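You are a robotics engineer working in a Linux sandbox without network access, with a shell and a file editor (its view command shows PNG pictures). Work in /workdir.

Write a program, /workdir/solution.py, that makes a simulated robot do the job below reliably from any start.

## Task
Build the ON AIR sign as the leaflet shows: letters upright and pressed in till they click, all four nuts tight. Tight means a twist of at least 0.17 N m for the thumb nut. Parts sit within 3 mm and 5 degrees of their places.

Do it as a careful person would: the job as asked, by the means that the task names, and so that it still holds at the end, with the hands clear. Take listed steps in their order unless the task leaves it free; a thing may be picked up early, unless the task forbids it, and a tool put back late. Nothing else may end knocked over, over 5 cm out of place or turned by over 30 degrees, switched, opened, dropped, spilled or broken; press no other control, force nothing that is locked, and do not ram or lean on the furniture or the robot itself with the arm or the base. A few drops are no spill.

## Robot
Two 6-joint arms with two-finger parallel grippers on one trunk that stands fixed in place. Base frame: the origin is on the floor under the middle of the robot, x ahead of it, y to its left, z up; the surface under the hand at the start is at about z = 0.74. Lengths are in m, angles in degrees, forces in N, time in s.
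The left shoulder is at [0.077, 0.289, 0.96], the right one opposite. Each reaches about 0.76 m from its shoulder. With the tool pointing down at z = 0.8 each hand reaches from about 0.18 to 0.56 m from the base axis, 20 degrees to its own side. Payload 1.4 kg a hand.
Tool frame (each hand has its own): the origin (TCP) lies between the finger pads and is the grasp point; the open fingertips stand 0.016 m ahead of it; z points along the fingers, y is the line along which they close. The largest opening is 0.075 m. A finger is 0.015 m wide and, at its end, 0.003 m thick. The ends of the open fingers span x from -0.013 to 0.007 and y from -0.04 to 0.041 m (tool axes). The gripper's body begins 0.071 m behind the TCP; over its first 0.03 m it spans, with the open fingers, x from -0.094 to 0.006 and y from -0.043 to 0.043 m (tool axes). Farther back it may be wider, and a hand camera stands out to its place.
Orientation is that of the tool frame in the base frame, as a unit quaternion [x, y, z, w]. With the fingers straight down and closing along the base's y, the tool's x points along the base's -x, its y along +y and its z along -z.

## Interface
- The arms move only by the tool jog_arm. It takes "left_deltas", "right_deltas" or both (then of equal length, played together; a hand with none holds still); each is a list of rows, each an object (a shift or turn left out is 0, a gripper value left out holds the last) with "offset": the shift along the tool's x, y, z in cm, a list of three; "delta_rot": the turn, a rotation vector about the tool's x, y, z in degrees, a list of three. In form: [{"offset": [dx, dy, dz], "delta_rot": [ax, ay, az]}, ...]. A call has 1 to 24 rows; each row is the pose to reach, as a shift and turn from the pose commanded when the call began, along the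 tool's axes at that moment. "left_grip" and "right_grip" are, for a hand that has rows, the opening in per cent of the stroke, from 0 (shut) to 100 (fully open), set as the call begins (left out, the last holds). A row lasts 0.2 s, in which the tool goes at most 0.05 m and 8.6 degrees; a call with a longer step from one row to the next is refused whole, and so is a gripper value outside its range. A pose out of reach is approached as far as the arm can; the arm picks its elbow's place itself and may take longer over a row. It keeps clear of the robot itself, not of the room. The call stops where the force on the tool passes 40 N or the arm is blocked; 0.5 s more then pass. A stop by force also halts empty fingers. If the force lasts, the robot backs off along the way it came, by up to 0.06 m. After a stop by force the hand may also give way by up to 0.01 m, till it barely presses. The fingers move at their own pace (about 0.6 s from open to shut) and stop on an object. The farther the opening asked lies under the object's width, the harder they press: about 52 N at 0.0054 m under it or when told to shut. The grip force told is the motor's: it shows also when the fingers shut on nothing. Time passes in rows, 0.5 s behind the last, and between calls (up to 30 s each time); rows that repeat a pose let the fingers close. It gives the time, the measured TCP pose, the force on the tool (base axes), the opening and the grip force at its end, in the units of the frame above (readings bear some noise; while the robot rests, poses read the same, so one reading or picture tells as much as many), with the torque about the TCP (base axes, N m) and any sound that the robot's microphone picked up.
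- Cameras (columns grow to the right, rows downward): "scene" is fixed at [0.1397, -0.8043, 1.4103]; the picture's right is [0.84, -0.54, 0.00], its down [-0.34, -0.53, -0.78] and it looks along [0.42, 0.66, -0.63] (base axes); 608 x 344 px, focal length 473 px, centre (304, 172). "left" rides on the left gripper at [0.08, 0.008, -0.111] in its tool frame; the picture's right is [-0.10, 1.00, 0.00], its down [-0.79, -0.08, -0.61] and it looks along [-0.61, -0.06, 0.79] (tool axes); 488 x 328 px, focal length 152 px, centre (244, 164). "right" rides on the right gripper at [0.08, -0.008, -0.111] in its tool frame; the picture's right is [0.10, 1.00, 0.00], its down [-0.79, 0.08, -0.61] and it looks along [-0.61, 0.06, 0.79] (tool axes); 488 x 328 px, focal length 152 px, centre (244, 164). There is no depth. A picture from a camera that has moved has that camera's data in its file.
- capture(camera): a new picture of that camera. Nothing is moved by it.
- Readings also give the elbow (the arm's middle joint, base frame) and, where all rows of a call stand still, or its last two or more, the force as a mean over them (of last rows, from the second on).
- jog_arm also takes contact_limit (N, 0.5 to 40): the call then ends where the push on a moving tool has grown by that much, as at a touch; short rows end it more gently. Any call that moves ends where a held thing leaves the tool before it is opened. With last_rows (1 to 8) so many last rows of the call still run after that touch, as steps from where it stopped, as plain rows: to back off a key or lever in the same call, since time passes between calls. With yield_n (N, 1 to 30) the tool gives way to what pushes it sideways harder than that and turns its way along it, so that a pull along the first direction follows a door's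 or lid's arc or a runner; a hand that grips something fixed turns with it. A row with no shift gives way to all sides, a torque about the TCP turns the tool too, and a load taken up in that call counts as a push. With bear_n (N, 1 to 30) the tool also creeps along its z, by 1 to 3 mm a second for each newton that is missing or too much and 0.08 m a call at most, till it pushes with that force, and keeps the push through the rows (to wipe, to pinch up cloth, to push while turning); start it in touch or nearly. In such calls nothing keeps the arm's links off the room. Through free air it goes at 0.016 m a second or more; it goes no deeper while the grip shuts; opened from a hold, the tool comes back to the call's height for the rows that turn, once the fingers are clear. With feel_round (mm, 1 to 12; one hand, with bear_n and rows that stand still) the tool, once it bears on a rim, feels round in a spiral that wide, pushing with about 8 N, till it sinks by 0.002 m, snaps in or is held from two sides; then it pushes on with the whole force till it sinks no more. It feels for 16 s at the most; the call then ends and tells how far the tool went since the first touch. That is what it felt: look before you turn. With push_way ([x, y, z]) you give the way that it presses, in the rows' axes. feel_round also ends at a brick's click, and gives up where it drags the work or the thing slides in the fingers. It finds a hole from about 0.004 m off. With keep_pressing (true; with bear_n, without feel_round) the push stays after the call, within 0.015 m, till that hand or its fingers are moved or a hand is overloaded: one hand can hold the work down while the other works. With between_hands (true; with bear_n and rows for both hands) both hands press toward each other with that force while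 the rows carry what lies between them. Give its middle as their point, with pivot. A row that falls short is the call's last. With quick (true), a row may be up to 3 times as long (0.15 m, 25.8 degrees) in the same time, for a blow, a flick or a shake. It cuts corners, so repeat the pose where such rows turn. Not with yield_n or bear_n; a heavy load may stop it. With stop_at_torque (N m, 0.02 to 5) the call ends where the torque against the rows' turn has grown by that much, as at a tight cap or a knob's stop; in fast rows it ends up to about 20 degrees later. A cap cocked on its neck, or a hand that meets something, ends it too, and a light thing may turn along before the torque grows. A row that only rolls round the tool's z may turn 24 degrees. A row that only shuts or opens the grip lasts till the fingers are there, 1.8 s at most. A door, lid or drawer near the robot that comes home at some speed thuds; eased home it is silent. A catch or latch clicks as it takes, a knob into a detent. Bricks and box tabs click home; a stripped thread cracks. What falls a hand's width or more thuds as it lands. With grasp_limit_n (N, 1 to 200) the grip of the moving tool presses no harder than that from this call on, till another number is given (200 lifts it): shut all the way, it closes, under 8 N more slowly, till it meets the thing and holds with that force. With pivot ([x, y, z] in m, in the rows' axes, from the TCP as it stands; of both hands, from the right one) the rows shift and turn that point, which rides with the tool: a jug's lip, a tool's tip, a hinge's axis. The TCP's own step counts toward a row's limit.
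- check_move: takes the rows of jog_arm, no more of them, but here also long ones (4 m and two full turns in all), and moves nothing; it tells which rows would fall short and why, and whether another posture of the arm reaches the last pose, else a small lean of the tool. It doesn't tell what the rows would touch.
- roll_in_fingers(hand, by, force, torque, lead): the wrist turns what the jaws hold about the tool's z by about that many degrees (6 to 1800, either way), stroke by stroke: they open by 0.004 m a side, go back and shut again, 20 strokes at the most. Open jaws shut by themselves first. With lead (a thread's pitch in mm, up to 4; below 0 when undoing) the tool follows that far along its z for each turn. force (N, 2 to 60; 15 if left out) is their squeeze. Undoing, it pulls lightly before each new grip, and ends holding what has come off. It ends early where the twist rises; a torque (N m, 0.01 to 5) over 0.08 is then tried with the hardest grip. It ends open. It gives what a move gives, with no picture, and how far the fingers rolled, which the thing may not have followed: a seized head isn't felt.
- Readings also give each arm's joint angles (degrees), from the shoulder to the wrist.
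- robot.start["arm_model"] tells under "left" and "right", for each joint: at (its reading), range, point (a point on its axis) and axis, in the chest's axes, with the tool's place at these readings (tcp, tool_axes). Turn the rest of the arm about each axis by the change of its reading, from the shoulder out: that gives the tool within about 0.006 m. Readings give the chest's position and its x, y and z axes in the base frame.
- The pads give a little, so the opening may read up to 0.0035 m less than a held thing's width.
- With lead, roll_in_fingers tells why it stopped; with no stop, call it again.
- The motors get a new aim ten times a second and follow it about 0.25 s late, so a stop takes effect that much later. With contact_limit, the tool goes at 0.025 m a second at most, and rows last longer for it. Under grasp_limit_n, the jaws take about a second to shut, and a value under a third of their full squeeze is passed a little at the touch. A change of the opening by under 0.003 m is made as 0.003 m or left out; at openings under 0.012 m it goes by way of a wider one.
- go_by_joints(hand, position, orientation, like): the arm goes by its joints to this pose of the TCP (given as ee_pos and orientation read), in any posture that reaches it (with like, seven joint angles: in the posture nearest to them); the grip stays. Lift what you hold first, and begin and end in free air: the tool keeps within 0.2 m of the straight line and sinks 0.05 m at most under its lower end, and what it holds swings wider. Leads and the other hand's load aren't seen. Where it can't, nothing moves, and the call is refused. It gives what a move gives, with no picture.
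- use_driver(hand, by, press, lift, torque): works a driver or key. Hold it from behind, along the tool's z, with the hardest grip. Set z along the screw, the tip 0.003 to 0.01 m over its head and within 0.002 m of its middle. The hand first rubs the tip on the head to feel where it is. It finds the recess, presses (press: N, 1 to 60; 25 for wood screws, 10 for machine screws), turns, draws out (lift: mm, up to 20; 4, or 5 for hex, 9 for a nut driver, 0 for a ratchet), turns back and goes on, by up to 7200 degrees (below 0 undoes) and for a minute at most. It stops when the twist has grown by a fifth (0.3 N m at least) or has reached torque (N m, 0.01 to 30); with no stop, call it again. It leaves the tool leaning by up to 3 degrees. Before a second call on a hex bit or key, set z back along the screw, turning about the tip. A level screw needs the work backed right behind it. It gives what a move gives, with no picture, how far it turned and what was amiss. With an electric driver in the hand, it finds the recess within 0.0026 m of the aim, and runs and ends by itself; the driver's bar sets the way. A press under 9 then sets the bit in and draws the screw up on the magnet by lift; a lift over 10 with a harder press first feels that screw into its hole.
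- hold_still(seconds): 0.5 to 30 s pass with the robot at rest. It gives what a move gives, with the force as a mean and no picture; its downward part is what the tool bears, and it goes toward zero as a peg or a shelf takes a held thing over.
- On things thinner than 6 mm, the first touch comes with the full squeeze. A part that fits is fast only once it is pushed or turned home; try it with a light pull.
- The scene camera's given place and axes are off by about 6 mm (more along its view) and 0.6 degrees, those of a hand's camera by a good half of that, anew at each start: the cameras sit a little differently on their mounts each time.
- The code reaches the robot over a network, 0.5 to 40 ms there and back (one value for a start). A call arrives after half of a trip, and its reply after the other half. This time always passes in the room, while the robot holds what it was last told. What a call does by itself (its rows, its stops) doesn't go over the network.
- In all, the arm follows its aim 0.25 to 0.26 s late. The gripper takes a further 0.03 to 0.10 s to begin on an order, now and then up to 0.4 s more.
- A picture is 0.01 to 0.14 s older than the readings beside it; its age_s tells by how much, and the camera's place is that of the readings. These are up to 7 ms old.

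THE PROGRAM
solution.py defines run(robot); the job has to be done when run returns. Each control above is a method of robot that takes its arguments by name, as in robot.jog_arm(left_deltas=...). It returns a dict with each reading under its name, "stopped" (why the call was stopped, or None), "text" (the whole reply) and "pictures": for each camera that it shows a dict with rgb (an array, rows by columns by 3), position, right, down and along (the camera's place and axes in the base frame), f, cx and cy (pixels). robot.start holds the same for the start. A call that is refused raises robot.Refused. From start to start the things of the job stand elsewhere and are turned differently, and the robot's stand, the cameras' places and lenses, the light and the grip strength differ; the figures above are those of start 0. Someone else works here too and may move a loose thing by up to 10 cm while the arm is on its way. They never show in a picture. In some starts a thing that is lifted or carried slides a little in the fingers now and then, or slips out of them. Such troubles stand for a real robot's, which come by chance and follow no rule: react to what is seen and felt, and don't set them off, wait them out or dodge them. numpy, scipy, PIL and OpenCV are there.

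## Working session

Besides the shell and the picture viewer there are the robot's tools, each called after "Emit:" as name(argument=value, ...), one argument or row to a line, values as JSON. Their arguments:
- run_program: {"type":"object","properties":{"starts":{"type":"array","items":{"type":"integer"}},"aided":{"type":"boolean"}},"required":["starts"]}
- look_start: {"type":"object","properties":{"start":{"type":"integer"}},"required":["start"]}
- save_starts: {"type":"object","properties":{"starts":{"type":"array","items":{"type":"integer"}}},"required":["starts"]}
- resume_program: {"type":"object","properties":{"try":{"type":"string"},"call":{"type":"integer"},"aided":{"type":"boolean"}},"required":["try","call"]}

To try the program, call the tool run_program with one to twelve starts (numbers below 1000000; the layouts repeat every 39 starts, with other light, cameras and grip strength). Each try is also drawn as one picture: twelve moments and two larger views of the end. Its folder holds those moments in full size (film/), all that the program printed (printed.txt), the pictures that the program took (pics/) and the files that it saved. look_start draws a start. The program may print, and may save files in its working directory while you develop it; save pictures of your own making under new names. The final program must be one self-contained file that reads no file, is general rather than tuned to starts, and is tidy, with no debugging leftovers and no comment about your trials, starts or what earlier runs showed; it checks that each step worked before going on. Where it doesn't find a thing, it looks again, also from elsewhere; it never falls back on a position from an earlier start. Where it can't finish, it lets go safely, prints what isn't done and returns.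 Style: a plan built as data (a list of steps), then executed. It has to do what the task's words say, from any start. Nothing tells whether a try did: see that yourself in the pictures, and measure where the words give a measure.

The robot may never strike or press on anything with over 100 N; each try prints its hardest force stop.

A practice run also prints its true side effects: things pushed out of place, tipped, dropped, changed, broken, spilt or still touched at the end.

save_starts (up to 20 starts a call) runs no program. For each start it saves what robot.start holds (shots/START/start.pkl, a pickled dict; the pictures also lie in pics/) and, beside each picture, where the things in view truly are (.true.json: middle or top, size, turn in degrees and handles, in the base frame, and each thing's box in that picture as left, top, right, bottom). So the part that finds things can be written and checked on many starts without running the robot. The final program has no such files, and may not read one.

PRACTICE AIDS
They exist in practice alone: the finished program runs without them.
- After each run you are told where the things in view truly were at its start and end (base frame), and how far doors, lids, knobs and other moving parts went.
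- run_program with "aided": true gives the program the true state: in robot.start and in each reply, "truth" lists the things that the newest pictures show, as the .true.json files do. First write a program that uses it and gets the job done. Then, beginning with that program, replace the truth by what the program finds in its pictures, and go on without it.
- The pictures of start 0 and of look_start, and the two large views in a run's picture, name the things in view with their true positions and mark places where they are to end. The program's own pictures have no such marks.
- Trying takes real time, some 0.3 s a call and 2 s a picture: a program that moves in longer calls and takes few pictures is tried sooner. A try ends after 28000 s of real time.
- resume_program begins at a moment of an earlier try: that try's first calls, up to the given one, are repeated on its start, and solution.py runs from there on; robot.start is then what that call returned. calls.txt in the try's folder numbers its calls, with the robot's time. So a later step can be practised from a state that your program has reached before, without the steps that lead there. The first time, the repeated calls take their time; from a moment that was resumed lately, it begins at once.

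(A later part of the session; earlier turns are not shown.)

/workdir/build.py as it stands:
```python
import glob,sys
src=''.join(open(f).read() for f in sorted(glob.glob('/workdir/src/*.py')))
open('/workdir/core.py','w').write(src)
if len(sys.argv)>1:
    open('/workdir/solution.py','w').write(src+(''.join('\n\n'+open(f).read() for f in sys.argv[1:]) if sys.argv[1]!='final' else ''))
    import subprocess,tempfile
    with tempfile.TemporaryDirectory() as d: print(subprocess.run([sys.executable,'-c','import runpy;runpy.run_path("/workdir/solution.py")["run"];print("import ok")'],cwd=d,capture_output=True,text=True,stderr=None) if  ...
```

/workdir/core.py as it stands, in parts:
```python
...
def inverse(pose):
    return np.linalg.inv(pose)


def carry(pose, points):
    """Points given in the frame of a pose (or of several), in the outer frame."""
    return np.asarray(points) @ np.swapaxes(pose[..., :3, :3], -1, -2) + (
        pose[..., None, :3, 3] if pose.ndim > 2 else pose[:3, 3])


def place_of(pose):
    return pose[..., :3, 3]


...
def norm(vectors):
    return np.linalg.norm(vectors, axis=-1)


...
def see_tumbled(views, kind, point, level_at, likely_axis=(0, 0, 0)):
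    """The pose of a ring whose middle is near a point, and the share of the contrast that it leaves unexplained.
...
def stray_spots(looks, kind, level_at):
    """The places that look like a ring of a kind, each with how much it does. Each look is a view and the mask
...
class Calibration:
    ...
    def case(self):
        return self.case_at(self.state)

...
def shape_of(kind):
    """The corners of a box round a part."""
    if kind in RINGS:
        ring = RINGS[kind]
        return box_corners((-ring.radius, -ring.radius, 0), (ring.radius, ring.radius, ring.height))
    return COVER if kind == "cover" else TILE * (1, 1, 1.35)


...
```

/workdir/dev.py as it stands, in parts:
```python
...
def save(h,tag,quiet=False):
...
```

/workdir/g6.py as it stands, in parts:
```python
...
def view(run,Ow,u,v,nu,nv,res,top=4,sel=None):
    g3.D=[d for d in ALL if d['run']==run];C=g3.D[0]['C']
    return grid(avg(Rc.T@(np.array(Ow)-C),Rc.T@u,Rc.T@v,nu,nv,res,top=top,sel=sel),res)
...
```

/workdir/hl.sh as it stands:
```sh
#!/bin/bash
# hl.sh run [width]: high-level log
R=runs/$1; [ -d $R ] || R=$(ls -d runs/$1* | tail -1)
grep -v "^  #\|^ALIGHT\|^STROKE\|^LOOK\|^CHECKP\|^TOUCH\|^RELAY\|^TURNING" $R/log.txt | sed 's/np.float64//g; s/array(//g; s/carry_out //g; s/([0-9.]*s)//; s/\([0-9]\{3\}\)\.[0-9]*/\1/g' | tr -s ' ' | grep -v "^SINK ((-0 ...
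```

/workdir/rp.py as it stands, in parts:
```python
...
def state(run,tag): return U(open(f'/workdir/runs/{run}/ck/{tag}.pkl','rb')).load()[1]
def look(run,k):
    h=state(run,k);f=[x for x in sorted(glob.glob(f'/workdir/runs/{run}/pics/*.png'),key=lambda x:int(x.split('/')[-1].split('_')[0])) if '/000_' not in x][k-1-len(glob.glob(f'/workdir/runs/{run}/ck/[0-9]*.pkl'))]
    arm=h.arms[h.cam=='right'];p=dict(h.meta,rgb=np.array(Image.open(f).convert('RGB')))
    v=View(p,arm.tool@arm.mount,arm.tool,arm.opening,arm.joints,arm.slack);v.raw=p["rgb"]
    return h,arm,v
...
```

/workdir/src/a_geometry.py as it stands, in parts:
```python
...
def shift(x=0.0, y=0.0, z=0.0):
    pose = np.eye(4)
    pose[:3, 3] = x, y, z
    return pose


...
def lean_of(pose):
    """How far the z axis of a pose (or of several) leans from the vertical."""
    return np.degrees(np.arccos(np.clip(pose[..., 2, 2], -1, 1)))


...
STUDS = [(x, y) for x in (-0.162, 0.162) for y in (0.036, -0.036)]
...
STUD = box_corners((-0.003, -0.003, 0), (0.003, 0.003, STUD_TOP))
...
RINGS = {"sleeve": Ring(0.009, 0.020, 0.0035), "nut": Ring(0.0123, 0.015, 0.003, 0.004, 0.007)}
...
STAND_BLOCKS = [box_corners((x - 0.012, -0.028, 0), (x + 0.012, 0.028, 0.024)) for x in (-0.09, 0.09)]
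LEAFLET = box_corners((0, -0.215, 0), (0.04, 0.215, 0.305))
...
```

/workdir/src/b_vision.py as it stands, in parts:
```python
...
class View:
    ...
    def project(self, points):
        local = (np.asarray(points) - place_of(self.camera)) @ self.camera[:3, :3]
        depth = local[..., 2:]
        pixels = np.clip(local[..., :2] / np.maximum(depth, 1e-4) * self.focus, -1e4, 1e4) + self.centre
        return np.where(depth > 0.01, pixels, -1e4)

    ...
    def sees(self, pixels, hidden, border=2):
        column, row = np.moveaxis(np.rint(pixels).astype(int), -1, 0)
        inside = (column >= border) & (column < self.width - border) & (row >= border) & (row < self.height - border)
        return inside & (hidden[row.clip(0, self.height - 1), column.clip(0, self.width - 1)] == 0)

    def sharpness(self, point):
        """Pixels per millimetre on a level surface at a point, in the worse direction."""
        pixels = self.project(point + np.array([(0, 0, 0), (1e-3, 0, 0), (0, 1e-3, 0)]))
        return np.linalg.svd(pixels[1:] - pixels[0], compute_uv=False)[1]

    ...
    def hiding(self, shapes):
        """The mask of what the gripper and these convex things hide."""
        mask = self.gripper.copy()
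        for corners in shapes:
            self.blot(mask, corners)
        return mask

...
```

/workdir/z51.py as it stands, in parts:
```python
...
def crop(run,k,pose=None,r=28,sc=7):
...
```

```bash
cd /workdir && cat dev.py | cut -c1-260; cat pic.py; cat xc.py | cut -c1-220; ./hl.sh 068_start37 130 | grep -v RECOVERED | sed -n '/STEP 6/,$p'
```

```text
import pickle,time,os,sys,traceback
np.set_printoptions(precision=2,suppress=True,linewidth=220)
LOG=open('log.txt','w');os.makedirs('ck',exist_ok=True)
def say(*a):
    print(*a,file=LOG,flush=True)
class Spy:
    """counts calls, logs replies"""
    def __init__(s,robot): s.r=robot;s.n=0;s.shots=0;s.hands=None;s.start=robot.start;s.Refused=robot.Refused;s.truth=robot.start.get('truth')
    def __getattr__(s,k):
        if k.startswith('__') or k=='r': raise AttributeError(k)
        f=getattr(s.r,k)
        def g(**kw):
            r=f(**kw);s.n+=1
            if r.get('truth'): s.truth=r['truth']
            t=r['text']
            if k!='capture':
                h=kw.get('hand') or ('left' if 'left_deltas' in kw else 'right')
                o={a:b for a,b in kw.items() if 'deltas' not in a and a not in('hand','push_way')}
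                head=' | '.join(l for l in t.split('\n') if not l.startswith(('time_s','left_','right_','chest ','stops so far','left joints allow','right joints allow')))
                say(f'  #{s.n} {r["time_s"]:.1f} {k[:4]} {h[0]} n={len(kw.get(h+"_deltas",[]))}',o or '',1000*np.array(r[h+'_ee_pos']),'F',r.get(h+'_mean force',r[h+'_wrist_force']),'w',r[h+'_gripper_width'],'T',r[h+'_ft_torque'][2],head[:400])
            else:
                s.shots+=1;say(f'  #{s.n} capture {s.shots}')
                if s.hands: s.hands.truth=s.truth;s.hands.cam=kw['camera'];s.hands.meta={k:v for k,v in r['pictures'][kw['camera']].items() if k!='rgb'};save(s.hands,s.shots,True)
            return r
        return g
def save(h,tag,quiet=False):
    r=h.robot;h.robot=None
    for a in h.arms: a.robot=None
    class P(pickle.Pickler):
        def persistent_id(s,o): return o.__name__ if isinstance(o,type) and globals().get(o.__name__) is o and o.__module__==Hands.__module__ else None
    with open(f'ck/{tag}.pkl','wb') as f: P(f).dump((r.n,h))
    if not quiet: say('CHECKPOINT',tag,r.n)
    h.robot=r
    for a in h.arms: a.robot=r
def restore(robot,path):
    import pickle as pk
    class U(pk.Unpickler):
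        def persistent_load(s,n): return globals()[n]
    n,h=U(open(path,'rb')).load();robot.n=n;h.robot=robot
    for a in h.arms: a.robot=robot
    robot.hands=h
    return h
def mm(T): 
    s=as_step(T);return np.r_[1000*s[:3],s[3:]]
NAMES=dict(zip('ONAIR',['red','orange','yellow','green','blue']))|{'sleeve':'spacer','nut':'thumb','case':'sign case','cover':'clear cover'}
def true(robot,kind): return [(t['centre'],t['yaw'],t['tilt'],t['foot_top_z']) for t in robot.truth or [] if t['name'].startswith(NAMES[kind])]
def traced(cls,name,show):
    f=getattr(cls,name)
    def g(*a,**k):
        t=time.time();r=f(*a,**k)
        try: say(name.upper(),show(r,*a),'(%.1fs)'%(time.time()-t))
        except Exception as e: say(name,'show failed',repr(e))
        return r
    setattr(cls,name,g)
def _way(r,h,part,*a): return (part.kind,place_of(part.pose)[:2],round(float(r[0]),1))+((r[1].name,r[2].pitch,r[2].width,place_of(r[3])[:2]) if r[1] else ())
traced(Hands,'relay_way',_way)
def _look(r,h,arm):
    o=[] if r[1] is h.bench.case else ['case',mm(inverse(h.bench.case)@r[1])[[0,1,2,5]]]
    if arm.load:
        T=arm.tool@arm.load.pose;o+=['held',arm.load.kind,1000*place_of(arm.load.pose),'in case',mm(inverse(r[1])@T)[:3],'lean %.1f'%lean_of(T)]
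        tr=true(h.robot,arm.load.kind);tc=true(h.robot,'case')
        if tr and tc:
            C=shift(*tc[0][0][:2],TABLE)@turn(Z,yaw_of(r[1]));t=min(tr,key=lambda t:norm(np.array(t[0])-place_of(T)))
            o+=['true',1000*carry(inverse(C),[*t[0][:2],t[3][0]]),t[2]]
    return ' '.join(map(str,o))
traced(Hands,'look',_look)
traced(Hands,'pick',lambda r,h,arm,part,hold:(arm.name,part.kind,hold.pitch,hold.width,mm(hold.pose@arm.load.pose)))
def _touch(r,d,*a):
    arm=d.arm;m=inverse(d.goal)@arm.tool;e=1000*(carry(arm.tool,d.points)-carry(d.goal,d.points)).mean(0)
    return '%s %s h %.1f toolxy %s yaw %.1f rock %.1f elbow %.0f'%(arm.name,arm.load and arm.load.kind,1000*r,e[:2]@arm.tool[:2,:2],as_step(m)[5],d.rock,arm.joints[2])
traced(Descent,'touch',_touch)
traced(Descent,'alight',lambda r,d,tol,height=0.0:(r,1000*d.arm.miss(d.pose(height,d.rock),d.points)))
traced(Hands,'lower',lambda r,h,arm,seat,lip:mm(inverse(h.bench.case@seat)@arm.tool@arm.load.pose))
traced(Hands,'drag_way',lambda r,h,part:(part.kind,place_of(part.pose)[:2])+((r[0].name,'tilt %.0f'%(180-lean_of(r[1])),1000*r[2][:2]) if r else ()))
traced(Hands,'take',lambda r,h,d,part,pose,hold:(d.arm.name,part.kind,hold.pitch,1000*place_of(pose),'lean %.0f'%lean_of(pose)))
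traced(Bench,'see_stray_ring',lambda r,b,*a:[(p.kind,1000*p.middle,'lean %.0f'%lean_of(p.pose),p.sightings) for p in b.loose if p.astray])
traced(Hands,'inspect',lambda r,h,p,v:(p.kind,1000*p.middle,'lean %.0f'%lean_of(p.pose),[(t[0],t[2]) for t in true(h.robot,p.kind) if norm(t[0]-p.middle)<.04]))
traced(Hands,'salvage_way',lambda r,h,p,a:(r[0].name,r[1].pitch,r[1].width))
traced(Hands,'put_down',lambda r,h,a,t:(1000*h.bench.loose[-1].middle,'lean %.0f'%lean_of(h.bench.loose[-1].pose),'tool lean %.0f'%(180-lean_of(t))))
traced(Descent,'sink',lambda r,d,hs,e:(hs,round(1000*r,1),d.arm.force[2]))
"""pic.py run k1 k2 ... -> v/a.png"""
import sys,glob,mont
run=sys.argv[1];fs=[x for x in sorted(glob.glob(f'/workdir/runs/{run}/pics/*.png'),key=lambda x:int(x.split('/')[-1].split('_')[0])) if '/000_' not in x]
fs=fs[-len(glob.glob(f'/workdir/runs/{run}/ck/[0-9]*.pkl')):]
ks=[int(k) for k in sys.argv[2:] if ',' not in k];crop=[tuple(map(int,k.split(','))) for k in sys.argv[2:] if ',' in k]
mont.mont([fs[k-1 if k>0 else k] for k in ks],'/workdir/v/a.png',2 if len(ks)<=4 else 3,(1.3 if len(ks)<=4 else 1) if not crop else 440/(crop[0][2]-crop[0][0]),crop[0] if crop else None)
def ctrue(robot):
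    c=true(robot,'case');t=true(robot,'cover');st=[(x['centre'],x['yaw'],x['tilt']) for x in robot.truth or [] if x['name']=='cover stand']
    return ('TRUE cover',t[0] if t else '','case',c[0][:2] if c else '', st)
_sc=see_cover
def see_cover(hands,arm,expected):
    r=_sc(hands,arm,expected);say('COVER',arm.name,mm(r),'holes z',1000*(carry(r,HOLES)[:,2]-COVER_SEAT),*ctrue(hands.robot));return r
_tw=taking_way
def taking_way(hands):
    r=_tw(hands);say('COVERWAY',r[0].name,mm(r[1]),r[2]);return r
=====STEP 6 put a sleeve on stud 1 cpu 45 real 418 sim 406
TAKE ('left', 'sleeve', 0, [282, -29.47, 740]), 'lean 0') 
PICK ('left', 'sleeve', 0, 0.018, [-0.11, 0.01, -0.06, -0. , 0. , 0. ])) 
DROP sleeve [405 18.87 824]
SETBACK dropped < run fit_sleeve _drop
SEE_STRAY_RING [('sleeve', [405, 17.87, 750 ]), 'lean 0', 3), ('nut', [ 343, -205, 747 ]), 'lean 0', 1)] 
INSPECT ('sleeve', [406, 18.7 , 750]), 'lean 0', [([0.4, 0.017, 0.75], 0)]) 
SETBACK a finger came down on something beside the sleeve < fit_sleeve fetch g pick seize
SETBACK a finger came down on something beside the sleeve < fit_sleeve fetch g pick seize
SETBACK a finger came down on something beside the sleeve < fit_sleeve fetch g pick seize
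TAKE ('left', 'sleeve', 40, [406, 19.38, 742]), 'lean 0') 
PICK ('left', 'sleeve', 40, 0.018, [ 0.8 , 0.26, -0.06, 0. , -0. , -0. ])) 
PUT_DOWN ([486, 218, 750 ]), 'lean 0', 'tool lean 40') 
TAKE ('left', 'sleeve', 0, [485, 217, 740]), 'lean 0') 
PICK ('left', 'sleeve', 0, 0.018, [ 0.25, -0.24, -0.31, 0. , 0. , -0. ])) 
LOWER [ 0.77 -0.75 22.31 -1.26 0.16 -0.08] 
=====STEP 7 put a sleeve on stud 2 cpu 102 real 777 sim 784
TAKE ('right', 'sleeve', 17, [ 345, -443, 741]), 'lean 0') 
PICK ('right', 'sleeve', 17, 0.018, [ 2.22, -0.11, 1.45, -0. , -0. , 0. ])) 
DROP sleeve [ 503 -240 846]
SETBACK dropped < run fit_sleeve _drop
SEE_STRAY_RING [('nut', [ 343, -206, 747 ]), 'lean 0', 4), ('sleeve', [185, 547, 749]), 'lean 91', 2)] 
INSPECT ('sleeve', [186, 548, 750 ]), 'lean 1', []) 
SETBACK the sleeve is not where it was < fit_sleeve fetch g pick find
TAKE ('right', 'sleeve', -5, [ 602, -356 , 740]), 'lean 0') 
PICK ('right', 'sleeve', -5, 0.018, [ 1.24, -0.1 , 0.63, -0. , 0. , -0. ])) 
LOWER [ 0.67 1.07 23.03 -0.77 -0.29 -0.12] 
=====STEP 8 put a sleeve on stud 3 cpu 138 real 976 sim 981
TAKE ('right', 'sleeve', -17, [ 561, -291, 741]), 'lean 0') 
PICK ('right', 'sleeve', -17, 0.018, [-0.25, -0.22, 0.67, -0. , -0. , -0. ])) 
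DROP sleeve [ 557 -294 819]
SETBACK dropped < run fit_sleeve _drop
SEE_STRAY_RING [('sleeve', [ 560, -290, 750 ]), 'lean 0', 5), ('nut', [ 342, -204, 747 ]), 'lean 0', 3), ('sleeve', [259, 614, 749
INSPECT ('sleeve', [ 559, -290, 750]), 'lean 2', [([0.556, -0.291, 0.75], 0)]) 
INSPECT ('sleeve', [256 , 623 , 749]), 'lean 89', []) 
SALVAGE_WAY ('left', 47, 0.018) 
INSPECT ('sleeve', [258, 625, 749]), 'lean 90', []) 
SALVAGE_WAY ('left', 47, 0.018) 
SETBACK the sleeve is not in the fingers < g take g look gauge
SEE_STRAY_RING [('nut', [ 345, -206, 747 ]), 'lean 0', 4), ('sleeve', [257 , 616, 749]), 'lean 90', 2)] 
INSPECT ('sleeve', [257 , 623 , 749]), 'lean 91', []) 
SALVAGE_WAY ('left', 47, 0.018) 
INSPECT ('sleeve', [259, 626, 749]), 'lean 90', []) 
SALVAGE_WAY ('left', -33, 0.018) 
SETBACK the sleeve is not in the fingers < g take g look gauge
SEE_STRAY_RING [('nut', [ 342, -207 , 747 ]), 'lean 0', 3), ('sleeve', [ 428 , -239, 771]), 'lean 92', 2)] 
INSPECT ('sleeve', [ 431, -238, 771]), 'lean 89', []) 
SALVAGE_WAY ('right', 0, 0.02) 
INSPECT ('sleeve', [ 425, -239, 771]), 'lean 90', []) 
SALVAGE_WAY ('right', 0, 0.02) 
SETBACK the sleeve is not in the fingers < g take g look gauge
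SETBACK the arm was stopped on its way < _recover recover look_round travel go
SEE_STRAY_RING [('nut', [ 337, -208, 747 ]), 'lean 0', 3), ('sleeve', [ 469, -121, 750 ]), 'lean 0', 1), ('sleeve', [ 393, -471, 7
INSPECT ('sleeve', [ 395, -472, 771 ]), 'lean 90', []) 
SALVAGE_WAY ('right', 0, 0.018) 
INSPECT ('sleeve', [ 394, -466, 771]), 'lean 90', []) 
SALVAGE_WAY ('right', 47, 0.018) 
SETBACK the sleeve is not in the fingers < g take g look gauge
SETBACK the arm was stopped on its way < _recover recover look_round travel go
SEE_STRAY_RING [('nut', [ 335, -209, 747 ]), 'lean 0', 3), ('sleeve', [ 596, -329, 750 ]), 'lean 0', 3), ('sleeve', [ 346, -184 , 
INSPECT ('sleeve', [ 344 , -186, 749]), 'lean 90', [([0.342, -0.188, 0.748], 90)]) 
SALVAGE_WAY ('right', 0, 0.02) 
INSPECT ('sleeve', [ 344, -186, 749]), 'lean 91', [([0.342, -0.188, 0.748], 90)]) 
SALVAGE_WAY ('right', 0, 0.02) 
TAKE ('right', 'sleeve', 0, [ 335, -182, 751]), 'lean 91') 
PUT_DOWN ([ 311 , -140, 750 ]), 'lean 91', 'tool lean 0') 
INSPECT ('sleeve', [ 304, -137, 751]), 'lean 71', [([0.298, -0.138, 0.748], 90)]) 
SALVAGE_WAY ('right', -25, 0.018) 
INSPECT ('sleeve', [ 300, -136, 749]), 'lean 90', [([0.298, -0.138, 0.748], 90)]) 
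SALVAGE_WAY ('right', -33, 0.018) 
TAKE ('right', 'sleeve', -33, [ 289, -133, 752]), 'lean 90') 
PUT_DOWN ([ 301, -137, 750 ]), 'lean 0', 'tool lean 47') 
INSPECT ('sleeve', [ 595, -331, 750]), 'lean 2', [([0.592, -0.331, 0.75], 0)]) 
TAKE ('right', 'sleeve', 0, [ 302, -136, 741]), 'lean 0') 
PICK ('right', 'sleeve', 0, 0.018, [ 1.5 , 0.02, 1.51, -0. , 0. , 0. ])) 
LOWER [ 0. -0.17 30.6 0.12 -0.78 0.18] 
=====STEP 9 put a sleeve on stud 4 cpu 254 real 1673 sim 1576
TAKE ('right', 'sleeve', 0, [ 597 , -330, 740]), 'lean 0') 
PICK ('right', 'sleeve', 0, 0.018, [ 0.86, 0.26, 0.42, 0. , -0. , -0. ])) 
DROP sleeve [ 567 -278 825 ]
SETBACK dropped < run fit_sleeve _drop
SEE_STRAY_RING [('sleeve', [ 562, -278, 750 ]), 'lean 0', 5), ('nut', [ 335, -207, 747 ]), 'lean 0', 1)] 
INSPECT ('sleeve', [ 562, -279, 750]), 'lean 2', [([0.558, -0.28, 0.75], 0)]) 
TAKE ('right', 'sleeve', 0, [ 563, -279, 740]), 'lean 0') 
PICK ('right', 'sleeve', 0, 0.018, [-0.38, 0.07, 1.77, -0. , 0. , -0. ])) 
LOWER [ 1.09 -0.38 28.47 -0.16 -0.43 -0.03] 
=====STEP 10 lay the cover over the studs cpu 267 real 1789 sim 1699
COVERWAY left [-20. -46.72 0. 29.58 110 110 ] 0
SETBACK no clear way < fit_cover_on_studs lay_cover travel go
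SETBACK no clear way < fit_cover_on_studs lay_cover travel go
SETBACK no clear way < fit_cover_on_studs lay_cover travel go
SETBACK no clear way < fit_cover_on_studs lay_cover travel go
SETBACK no clear way < fit_cover_on_studs lay_cover travel go
SETBACK no clear way < fit_cover_on_studs lay_cover travel go
SETBACK no clear way < fit_cover_on_studs lay_cover travel go
SETBACK no clear way < fit_cover_on_studs lay_cover travel go
```

```bash
cd /workdir && cat rp.py | cut -c1-220; cat > w6.py <<'EOF'
from rp import *
import re,glob
for s in (31,32,33,36,37,38):
    run=f'068_start{s}';log=open(f'runs/{run}/log.txt').read().split('\n')
    pic=0;out=[]
    for i,l in enumerate(log):
        m=re.match(r'  #\d+ capture (\d+)',l)
        if m: pic=int(m[1])
        if l.startswith('DROP'):
            kind=l.split()[1];at=np.array(re.findall(r'-?[\d.]+',l),float)
            def tr(k):
                h=state(run,k);h=h[1] if isinstance(h,tuple) else h
                return h,[t for t in h.truth if t['name'].startswith({'sleeve':'spacer','nut':'thumb'}[kind])]
            h0,_=tr(pic);known=[place_of(p.pose) for p in h0.bench.loose if p.kind==kind]+[place_of(h0.bench.case@p.pose) for p in h0.bench.fitted if p.kind==kind]
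            found={}
            for k in range(pic+1,pic+13):
                for t in tr(k)[1]:
                    if all(norm((np.array(t['centre'])-q)[:2])>.025 for q in known): found[k]=t
            t=list(found.values())[-1] if found else None
            print(s,kind,'pic',pic,'at',at.round(),'->',t and ((1000*np.array(t['centre'])).round(),t['tilt'],'in case',(1000*carry(inverse(h0.bench.case),t['centre'])).round(),'in stand',(1000*carry(inverse(h0.bench.stand),t['centre'])).round()[:2]),len(found))
EOF
python3 build.py >/dev/null; python3 w6.py 2>&1 | tail -50 | sed 's/array(//g; s/np.float64//g; s/\. *\([],]\)/\1/g' | tr -s ' '
```

```text
"""replay: h,arm,view=look(run,k)"""
import pickle,glob,core,dbg,numpy as np,cv2
from core import *
from PIL import Image
class U(pickle.Unpickler):
    def persistent_load(s,n): return getattr(core,n)
def state(run,tag): return U(open(f'/workdir/runs/{run}/ck/{tag}.pkl','rb')).load()[1]
def look(run,k):
    h=state(run,k);f=[x for x in sorted(glob.glob(f'/workdir/runs/{run}/pics/*.png'),key=lambda x:int(x.split('/')[-1].split('_')[0])) if '/000_' not in x][k-1-len(glob.glob(f'/workdir/runs/{run}/ck/[0-9]*.pkl'))]
    arm=h.arms[h.cam=='right'];p=dict(h.meta,rgb=np.array(Image.open(f).convert('RGB')))
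    v=View(p,arm.tool@arm.mount,arm.tool,arm.opening,arm.joints,arm.slack);v.raw=p["rgb"]
    return h,arm,v
def mm(T):
    s=as_step(T);return np.r_[1000*s[:3],s[3:]]
31 sleeve pic 51 at [320. -29. 818] -> ([313, -31, 771]), 0, 'in case', [-34, -42, 31]), 'in stand', [-49, 189])) 12
32 sleeve pic 53 at [394. -9. 837] -> ([438, -28, 748]), 90, 'in case', [-96, 72, 8]), 'in stand', [177, 59])) 12
32 sleeve pic 77 at [ 406. -365. 852] -> ([ 397, -367, 750]), 0, 'in case', [245, 47, 10]), 'in stand', [-161, 103])) 12
32 sleeve pic 114 at [ 567. -273. 817] -> ([ 557, -270, 750]), 0, 'in case', [141, 202, 10]), 'in stand', [-69, -57])) 12
32 sleeve pic 136 at [ 306. -309. 835] -> ([ 293, -309, 750]), 0, 'in case', [192, -60, 10]), 'in stand', [-102, 207])) 12
32 nut pic 174 at [368. -2. 829] -> ([355, -1, 793]), 0, 'in case', [-118, -12, 53]), 'in stand', [206, 140])) 12
32 nut pic 197 at [406. -94. 838] -> ([394, -89, 793]), 0, 'in case', [-32, 31, 53]), 'in stand', [118, 103])) 12
32 nut pic 219 at [ 416. -255. 830] -> ([ 412, -261, 747]), 180, 'in case', [139, 57, 7]), 'in stand', [-55, 87])) 12
33 sleeve pic 58 at [403. -66. 810] -> ([397, -68, 750]), 0, 'in case', [ 93, -77, 10]), 'in stand', [-86, 240])) 12
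33 sleeve pic 81 at [412. 60. 815] -> ([410, 63, 750]), 0, 'in case', [-39, -82, 10]), 'in stand', [ 33, 222])) 12
33 sleeve pic 104 at [ 458. -203. 831] -> ([ 456, -204, 750]), 0, 'in case', [221, -1, 10]), 'in stand', [-236, 184])) 12
33 sleeve pic 127 at [ 435. -168. 832] -> ([ 431, -171, 750]), 0, 'in case', [193, -30, 10]), 'in stand', [-204, 209])) 12
33 nut pic 173 at [400. 24. 823] -> ([397, 22, 747]), 0, 'in case', [ 5, -89, 7]), 'in stand', [-11, 237])) 12
33 nut pic 195 at [459. 146. 832] -> ([456, 144, 793]), 0, 'in case', [-123, -46, 53]), 'in stand', [108, 173])) 12
33 nut pic 217 at [ 487. -299. 823] -> ([ 483, -302, 747]), 0, 'in case', [315, 39, 7]), 'in stand', [-338, 164])) 12
33 nut pic 237 at [ 461. -178. 826] -> ([ 455, -180, 747]), 0, 'in case', [198, -5, 7]), 'in stand', [-215, 187])) 12
36 sleeve pic 74 at [ 473. -145. 897] -> ([ 461, -137, 750]), 0, 'in case', [-80, 91, 10]), 'in stand', [-34, 40])) 12
36 sleeve pic 94 at [ 482. -234. 900] -> ([ 476, -235, 750]), 0, 'in case', [ 15, 120, 10]), 'in stand', [-131, 19])) 12
37 sleeve pic 49 at [406. 19. 825] -> ([400, 17, 750]), 0, 'in case', [-90, -72, 10]), 'in stand', [143, 203])) 12
37 sleeve pic 116 at [ 503. -240. 847] -> ([ 513, -204, 771]), 0, 'in case', [134, 34, 31]), 'in stand', [-78, 91])) 12
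37 sleeve pic 152 at [ 558. -294. 820] -> ([ 556, -291, 750]), 0, 'in case', [223, 74, 10]), 'in stand', [-165, 49])) 12
37 sleeve pic 258 at [ 567. -278. 825] -> ([ 558, -280, 750]), 0, 'in case', [206, 170, 10]), 'in stand', [ 22, 448])) 12
38 sleeve pic 60 at [345. -39. 827] -> ([339, -36, 750]), 0, 'in case', [ -67, -125, 10]), 'in stand', [ 28, 285])) 12
38 sleeve pic 83 at [ 493. -462. 882] -> ([ 472, -493, 750]), 0, 'in case', [388, 15, 10]), 'in stand', [-404, 91])) 12
38 sleeve pic 105 at [ 282. -334. 806] -> ([ 280, -333, 750]), 0, 'in case', [ 232, -179, 10]), 'in stand', [-272, 306])) 12
38 sleeve pic 126 at [ 479. -434. 814] -> ([ 470, -432, 750]), 0, 'in case', [329, 12, 10]), 'in stand', [-345, 104])) 12
38 nut pic 150 at [ 504. -199. 842] -> ([ 525, -224, 747]), 180, 'in case', [119, 63, 7]), 'in stand', [-128, 79])) 12
38 nut pic 191 at [447. -69. 839] -> ([438, -63, 793]), 0, 'in case', [-41, -26, 53]), 'in stand', [ 20, 186])) 12
38 nut pic 229 at [ 510. -331. 821] -> ([ 504, -325, 747]), 0, 'in case', [220, 45, 7]), 'in stand', [-231, 86])) 12
38 nut pic 289 at [ 519. -221. 846] -> ([ 581, -219, 747]), 180, 'in case', [112, 120, 7]), 'in stand', [-115, 24])) 12
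```

```bash
cd /workdir && cat > w7.py <<'EOF'
from rp import *
import sys
from PIL import Image
def crops(run,ks,P,name):
    ims=[]
    for k in ks:
        h,arm,v=look(run,k);u=v.project(np.array(P));r=int(max(12,.05*v.focus/norm(P-place_of(v.camera))))
        if not v.sees(u,v.gripper,2): continue
        ims.append(np.array(Image.fromarray(v.raw).crop((int(u[0]-r),int(u[1]-r),int(u[0]+r),int(u[1]+r))).resize((200,200),Image.BICUBIC)))
    return ims
rows=[crops('068_start31',range(52,64),np.array([.321,-.031,.771]),''),crops('068_start37',range(117,129),np.array([.518,-.204,.771]),'')]
rows=[np.hstack((r+[np.zeros((200,200,3),np.uint8)]*7)[:7]) for r in rows]
Image.fromarray(np.vstack(rows)).save('v/a.png')
for run,ks,r,P in (('068_start31',range(52,64),'64',(.321,-.031)),('068_start37',range(117,129),'129',(.518,-.204))):
    views=[look(run,k)[2] for k in ks];h=state(run,r);b=h.bench
    b.loose=[p for p in b.loose if not p.astray]
    known=[(p.kind,p.pose) for p in b.loose]+[(p.kind,b.case@p.pose) for p in b.fitted if p.kind in RINGS]
    shapes = [carry(pose, shape_of(other)) for other, pose in known] + [carry(b.case @ shift(*xy), STUD) for xy in STUDS]
    shapes += [carry(b.stand, block) for block in STAND_BLOCKS] + [carry(b.leaflet @ shift(z=0.04), LEAFLET[:4])]
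    looks=[(v,v.hiding(shapes)) for v in views]
    sp=sorted(stray_spots(looks,'sleeve',b.level_at),key=lambda p:-p[1])
    for spot,score in sp[:9]:
        plain = [view for view, hidden in looks if view.sees(view.project(spot), hidden, 8)]
        pose,u=see_tumbled(sorted(plain, key=lambda view: -view.sharpness(spot))[:2], 'sleeve', spot, b.level_at)
        print((1000*spot).round(),round(score,2),round(u,2),pose is not None and round(lean_of(pose)),'TRUE'*bool(norm(spot[:2]-P)<.02))
    print([((1000*s).round(),round(c,2)) for s,c in sp if norm(s[:2]-P)<.03])
EOF
python3 w7.py 2>&1 | tail -30; sed -n '/^def find_rings/,/^def ring_on_stud/p' src/b_vision.py; sed -n '/^class Ring/,/^RINGS/p' src/a_geometry.py; grep -n "RINGS = " -A3 src/*.py
```

```text
[303. 112. 772.] 0.54 0.42 90 
[ 193. -234.  750.] 0.36 0.4 1 
[399. 116. 772.] 0.33 0.28 90 
[637.  92. 750.] 0.33 0.23 36 
[179. 396. 750.] 0.31 0.22 89 
[ 315. -108.  772.] 0.28 0.39 90 
[ 317. -240.  772.] 0.28 0.18 1 
[561. 122. 750.] 0.28 0.24 89 
[ 697. -230.  750.] 0.27 0.52 90 
[(array([313., -26., 772.]), np.float32(0.26))]
[181. 572. 750.] 0.47 0.21 91 
[ 609. -298.  750.] 0.37 0.36 90 
[517. 116. 750.] 0.35 0.47 72 
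[191. 514. 750.] 0.32 0.14 2 
[ 599. -246.  750.] 0.31 0.47 1 
[607.  44. 750.] 0.3 0.34 90 
[ 429. -114.  772.] 0.28 0.45 90 
[761. -74. 750.] 0.28 0.31 90 
[525.  64. 750.] 0.27 0.51 91 
[(array([ 527., -202.,  772.]), np.float32(0.22))]
def find_rings(view, kind, hidden, expected=()):
    """The rings of a kind that stand on the table clear of `hidden`, as (kind, pose) pairs. `expected` are
    the poses at which some were last seen."""
    ring, found = RINGS[kind], []
    plan = Plan(view, TABLE + ring.height, 0.0015, (TABLE_EDGE - 0.02, -0.68), (0.86, 0.68))
    radius = np.hypot(*stencil(0.024, plan.cell))
    bright = mean_under((plan.draw(view.rgb).min(axis=2) > 0.4) + np.float32(0.5) * ~plan.seen, radius > 0.016)
    clear, light, near = view.sees(plan.pixels, hidden), plan.draw(view.grey), np.hypot(*stencil(0.009, plan.cell))
    sectors = [(near > 0.005) & (near < 0.009) & (stencil(0.009, plan.cell, yaw)[0] > 0.005) for yaw in range(0, 360, 60)]
    bored = np.min([mean_under(light, sector) for sector in sectors], axis=0) - mean_under(light, near < 0.002)
    if kind == "nut":
        brass = plan.draw(view.colour(BRASS)).clip(0, 0.5)
        brassy = mean_under(brass, (radius > ring.bore) & (radius < ring.radius)) - mean_under(brass, radius > 0.018)
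        spots = np.vstack([peaks(bored * clear * (brassy > 0.05), 0.05, 8, 10), peaks(brassy * clear, 0.1, 8, 20)])
    else:
        spots = peaks(bored * clear, 0.03, 8, 30)
    guesses = [(plan.pose(index), False) for index in spots if bright[tuple(index)] > 0.25] + [(pose, True) for pose in expected]
    for pose, known in guesses:
        rim = view.project(carry(pose, circle(ring.radius + 0.003, ring.height, 8)))
        fresh = all(flat_gap(pose, other) > 1.5 * ring.radius for _, other in found)
        if fresh and view.sharpness(place_of(pose)) > (0.4 if known else 0.22) and view.sees(rim, 0 * hidden).all():
            painting = fit_ring(view, kind, pose, (0.003, 0.003, 1e-5), hidden)
            if is_ring(kind, painting, known) and all(flat_gap(painting.pose, other) > 1.5 * ring.radius for _, other in found):
                found.append((kind, painting.pose))
    return found


def fit_cover(view, corners, start, covariance, others, reaches):
    """Fits the cover by its outline against the table, or by its pane against its white border."""
    shade, hidden = -view.rgb[..., 0], view.hiding(others)
    return fit_pose(view, lambda pose, reach: [outline(view, pose, corners, shade, hidden, 0.008, contrast=0.07)],
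                    start, covariance, reaches)


def find_stand(views):
    """The pose of the stand, from where the views agree on an upright sheet of the cover's tint."""
    layers = []
    for height in (0.025, 0.05, 0.075, 0.1, 0.135):
        plans = [Plan(view, TABLE + height, 0.005) for view in views]
        votes = sum(np.clip(plan.draw(plan.view.tint()) / 0.4, 0, 1) * plan.seen for plan in plans)
        layers.append((votes / (sum(plan.seen for plan in plans) + 0.5)).astype(np.float32))
    sheet, guesses = np.mean(layers[:-1], axis=0) + np.min(layers[:-1], axis=0) - layers[-1], []
    for yaw in range(0, 180, 3):
        x, y = np.abs(stencil(0.22, plans[0].cell, yaw))
        score = mean_under(sheet, (y < 0.004) & (x < 0.18)) - 0.4 * mean_under(sheet, (y < 0.004) & (np.abs(x - 0.2) < 0.02))
        guesses.append((score.max(), plans[0].pose(np.unravel_index(score.argmax(), score.shape), yaw)))
    score, pose = max(guesses, key=lambda guess: guess[0])
    return pose if score > 0.35 else None


def find_leaflet(views, nearest):
    """The pose of the leaflet's leaning board, from where the views agree on its print and show it white.
    Its foot is taken to lie beyond `nearest`."""
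    def board(x, yaw):
        return shift(x, 0, TABLE) @ turn(Z, yaw) @ turn(Y, LEAFLET_LEAN)

    def drawn(pose, heights):
        for view in views:
            pixels = view.project(carry(pose, np.stack(np.broadcast_arrays(0, across, heights[:, None]), axis=-1))).astype(np.float32)
            yield cv2.remap(view.rgb, pixels, None, cv2.INTER_LINEAR).min(axis=2), view.sees(pixels, view.gripper)

    def agreement(place):
        layers, seen = (np.array(part) for part in zip(*drawn(board(*place), np.arange(0, 0.16, 0.004))))
        details = seen * np.clip([cv2.GaussianBlur(layer, (0, 0), 1.2) - cv2.GaussianBlur(layer, (0, 0), 4) for layer in layers], -0.1, 0.1)
        return ((details.sum(axis=0) ** 2 - (details ** 2).sum(axis=0)) / np.maximum(seen.sum(axis=0), 1)).mean()

    across = np.arange(-0.6, 0.6, 0.004)
    x, yaw = max(itertools.product(np.arange(nearest, 0.9, 0.012), (-7, 0, 7)), key=agreement)
    pose = board(*max(itertools.product(x + np.arange(-0.016, 0.017, 0.004), yaw + np.arange(-6, 7, 2)), key=agreement))
    layers, seen = (np.array(part) for part in zip(*drawn(pose, np.arange(0.05, 0.28, 0.004))))
    white = (np.clip(layers - 0.45, -0.15, 0.15) * seen).sum(axis=(0, 1)) / np.maximum(seen.sum(axis=(0, 1)), 1)
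    return pose @ shift(y=across[ndimage.uniform_filter1d(white, round(np.ptp(LEAFLET[:, 1]) / 0.004)).argmax()])
class Ring:
    """A round part with a bore; below `waist` it narrows to the radius of its collar."""
    radius: float
    height: float
    bore: float
    waist: float = 0.0
    collar: float = 0.0

    @property
    def drums(self):
        """Its cylinders from the foot up, each as a radius and the heights of both ends."""
        return [(self.collar, 0, self.waist)] * (self.waist > 0) + [(self.radius, self.waist, self.height)]

    def lowest(self, pose):
        """The height of its lowest point in a pose."""
        return min(carry(pose, circle(radius, z))[:, Z].min() for radius, *ends in self.drums for z in ends)


RINGS = {"sleeve": Ring(0.009, 0.020, 0.0035), "nut": Ring(0.0123, 0.015, 0.003, 0.004, 0.007)}
src/a_geometry.py:173:RINGS = {"sleeve": Ring(0.009, 0.020, 0.0035), "nut": Ring(0.0123, 0.015, 0.003, 0.004, 0.007)}
src/a_geometry.py-174-
src/a_geometry.py-175-COVER_THICKNESS = 0.005
src/a_geometry.py-176-COVER_WEIGHT = 2.3
```

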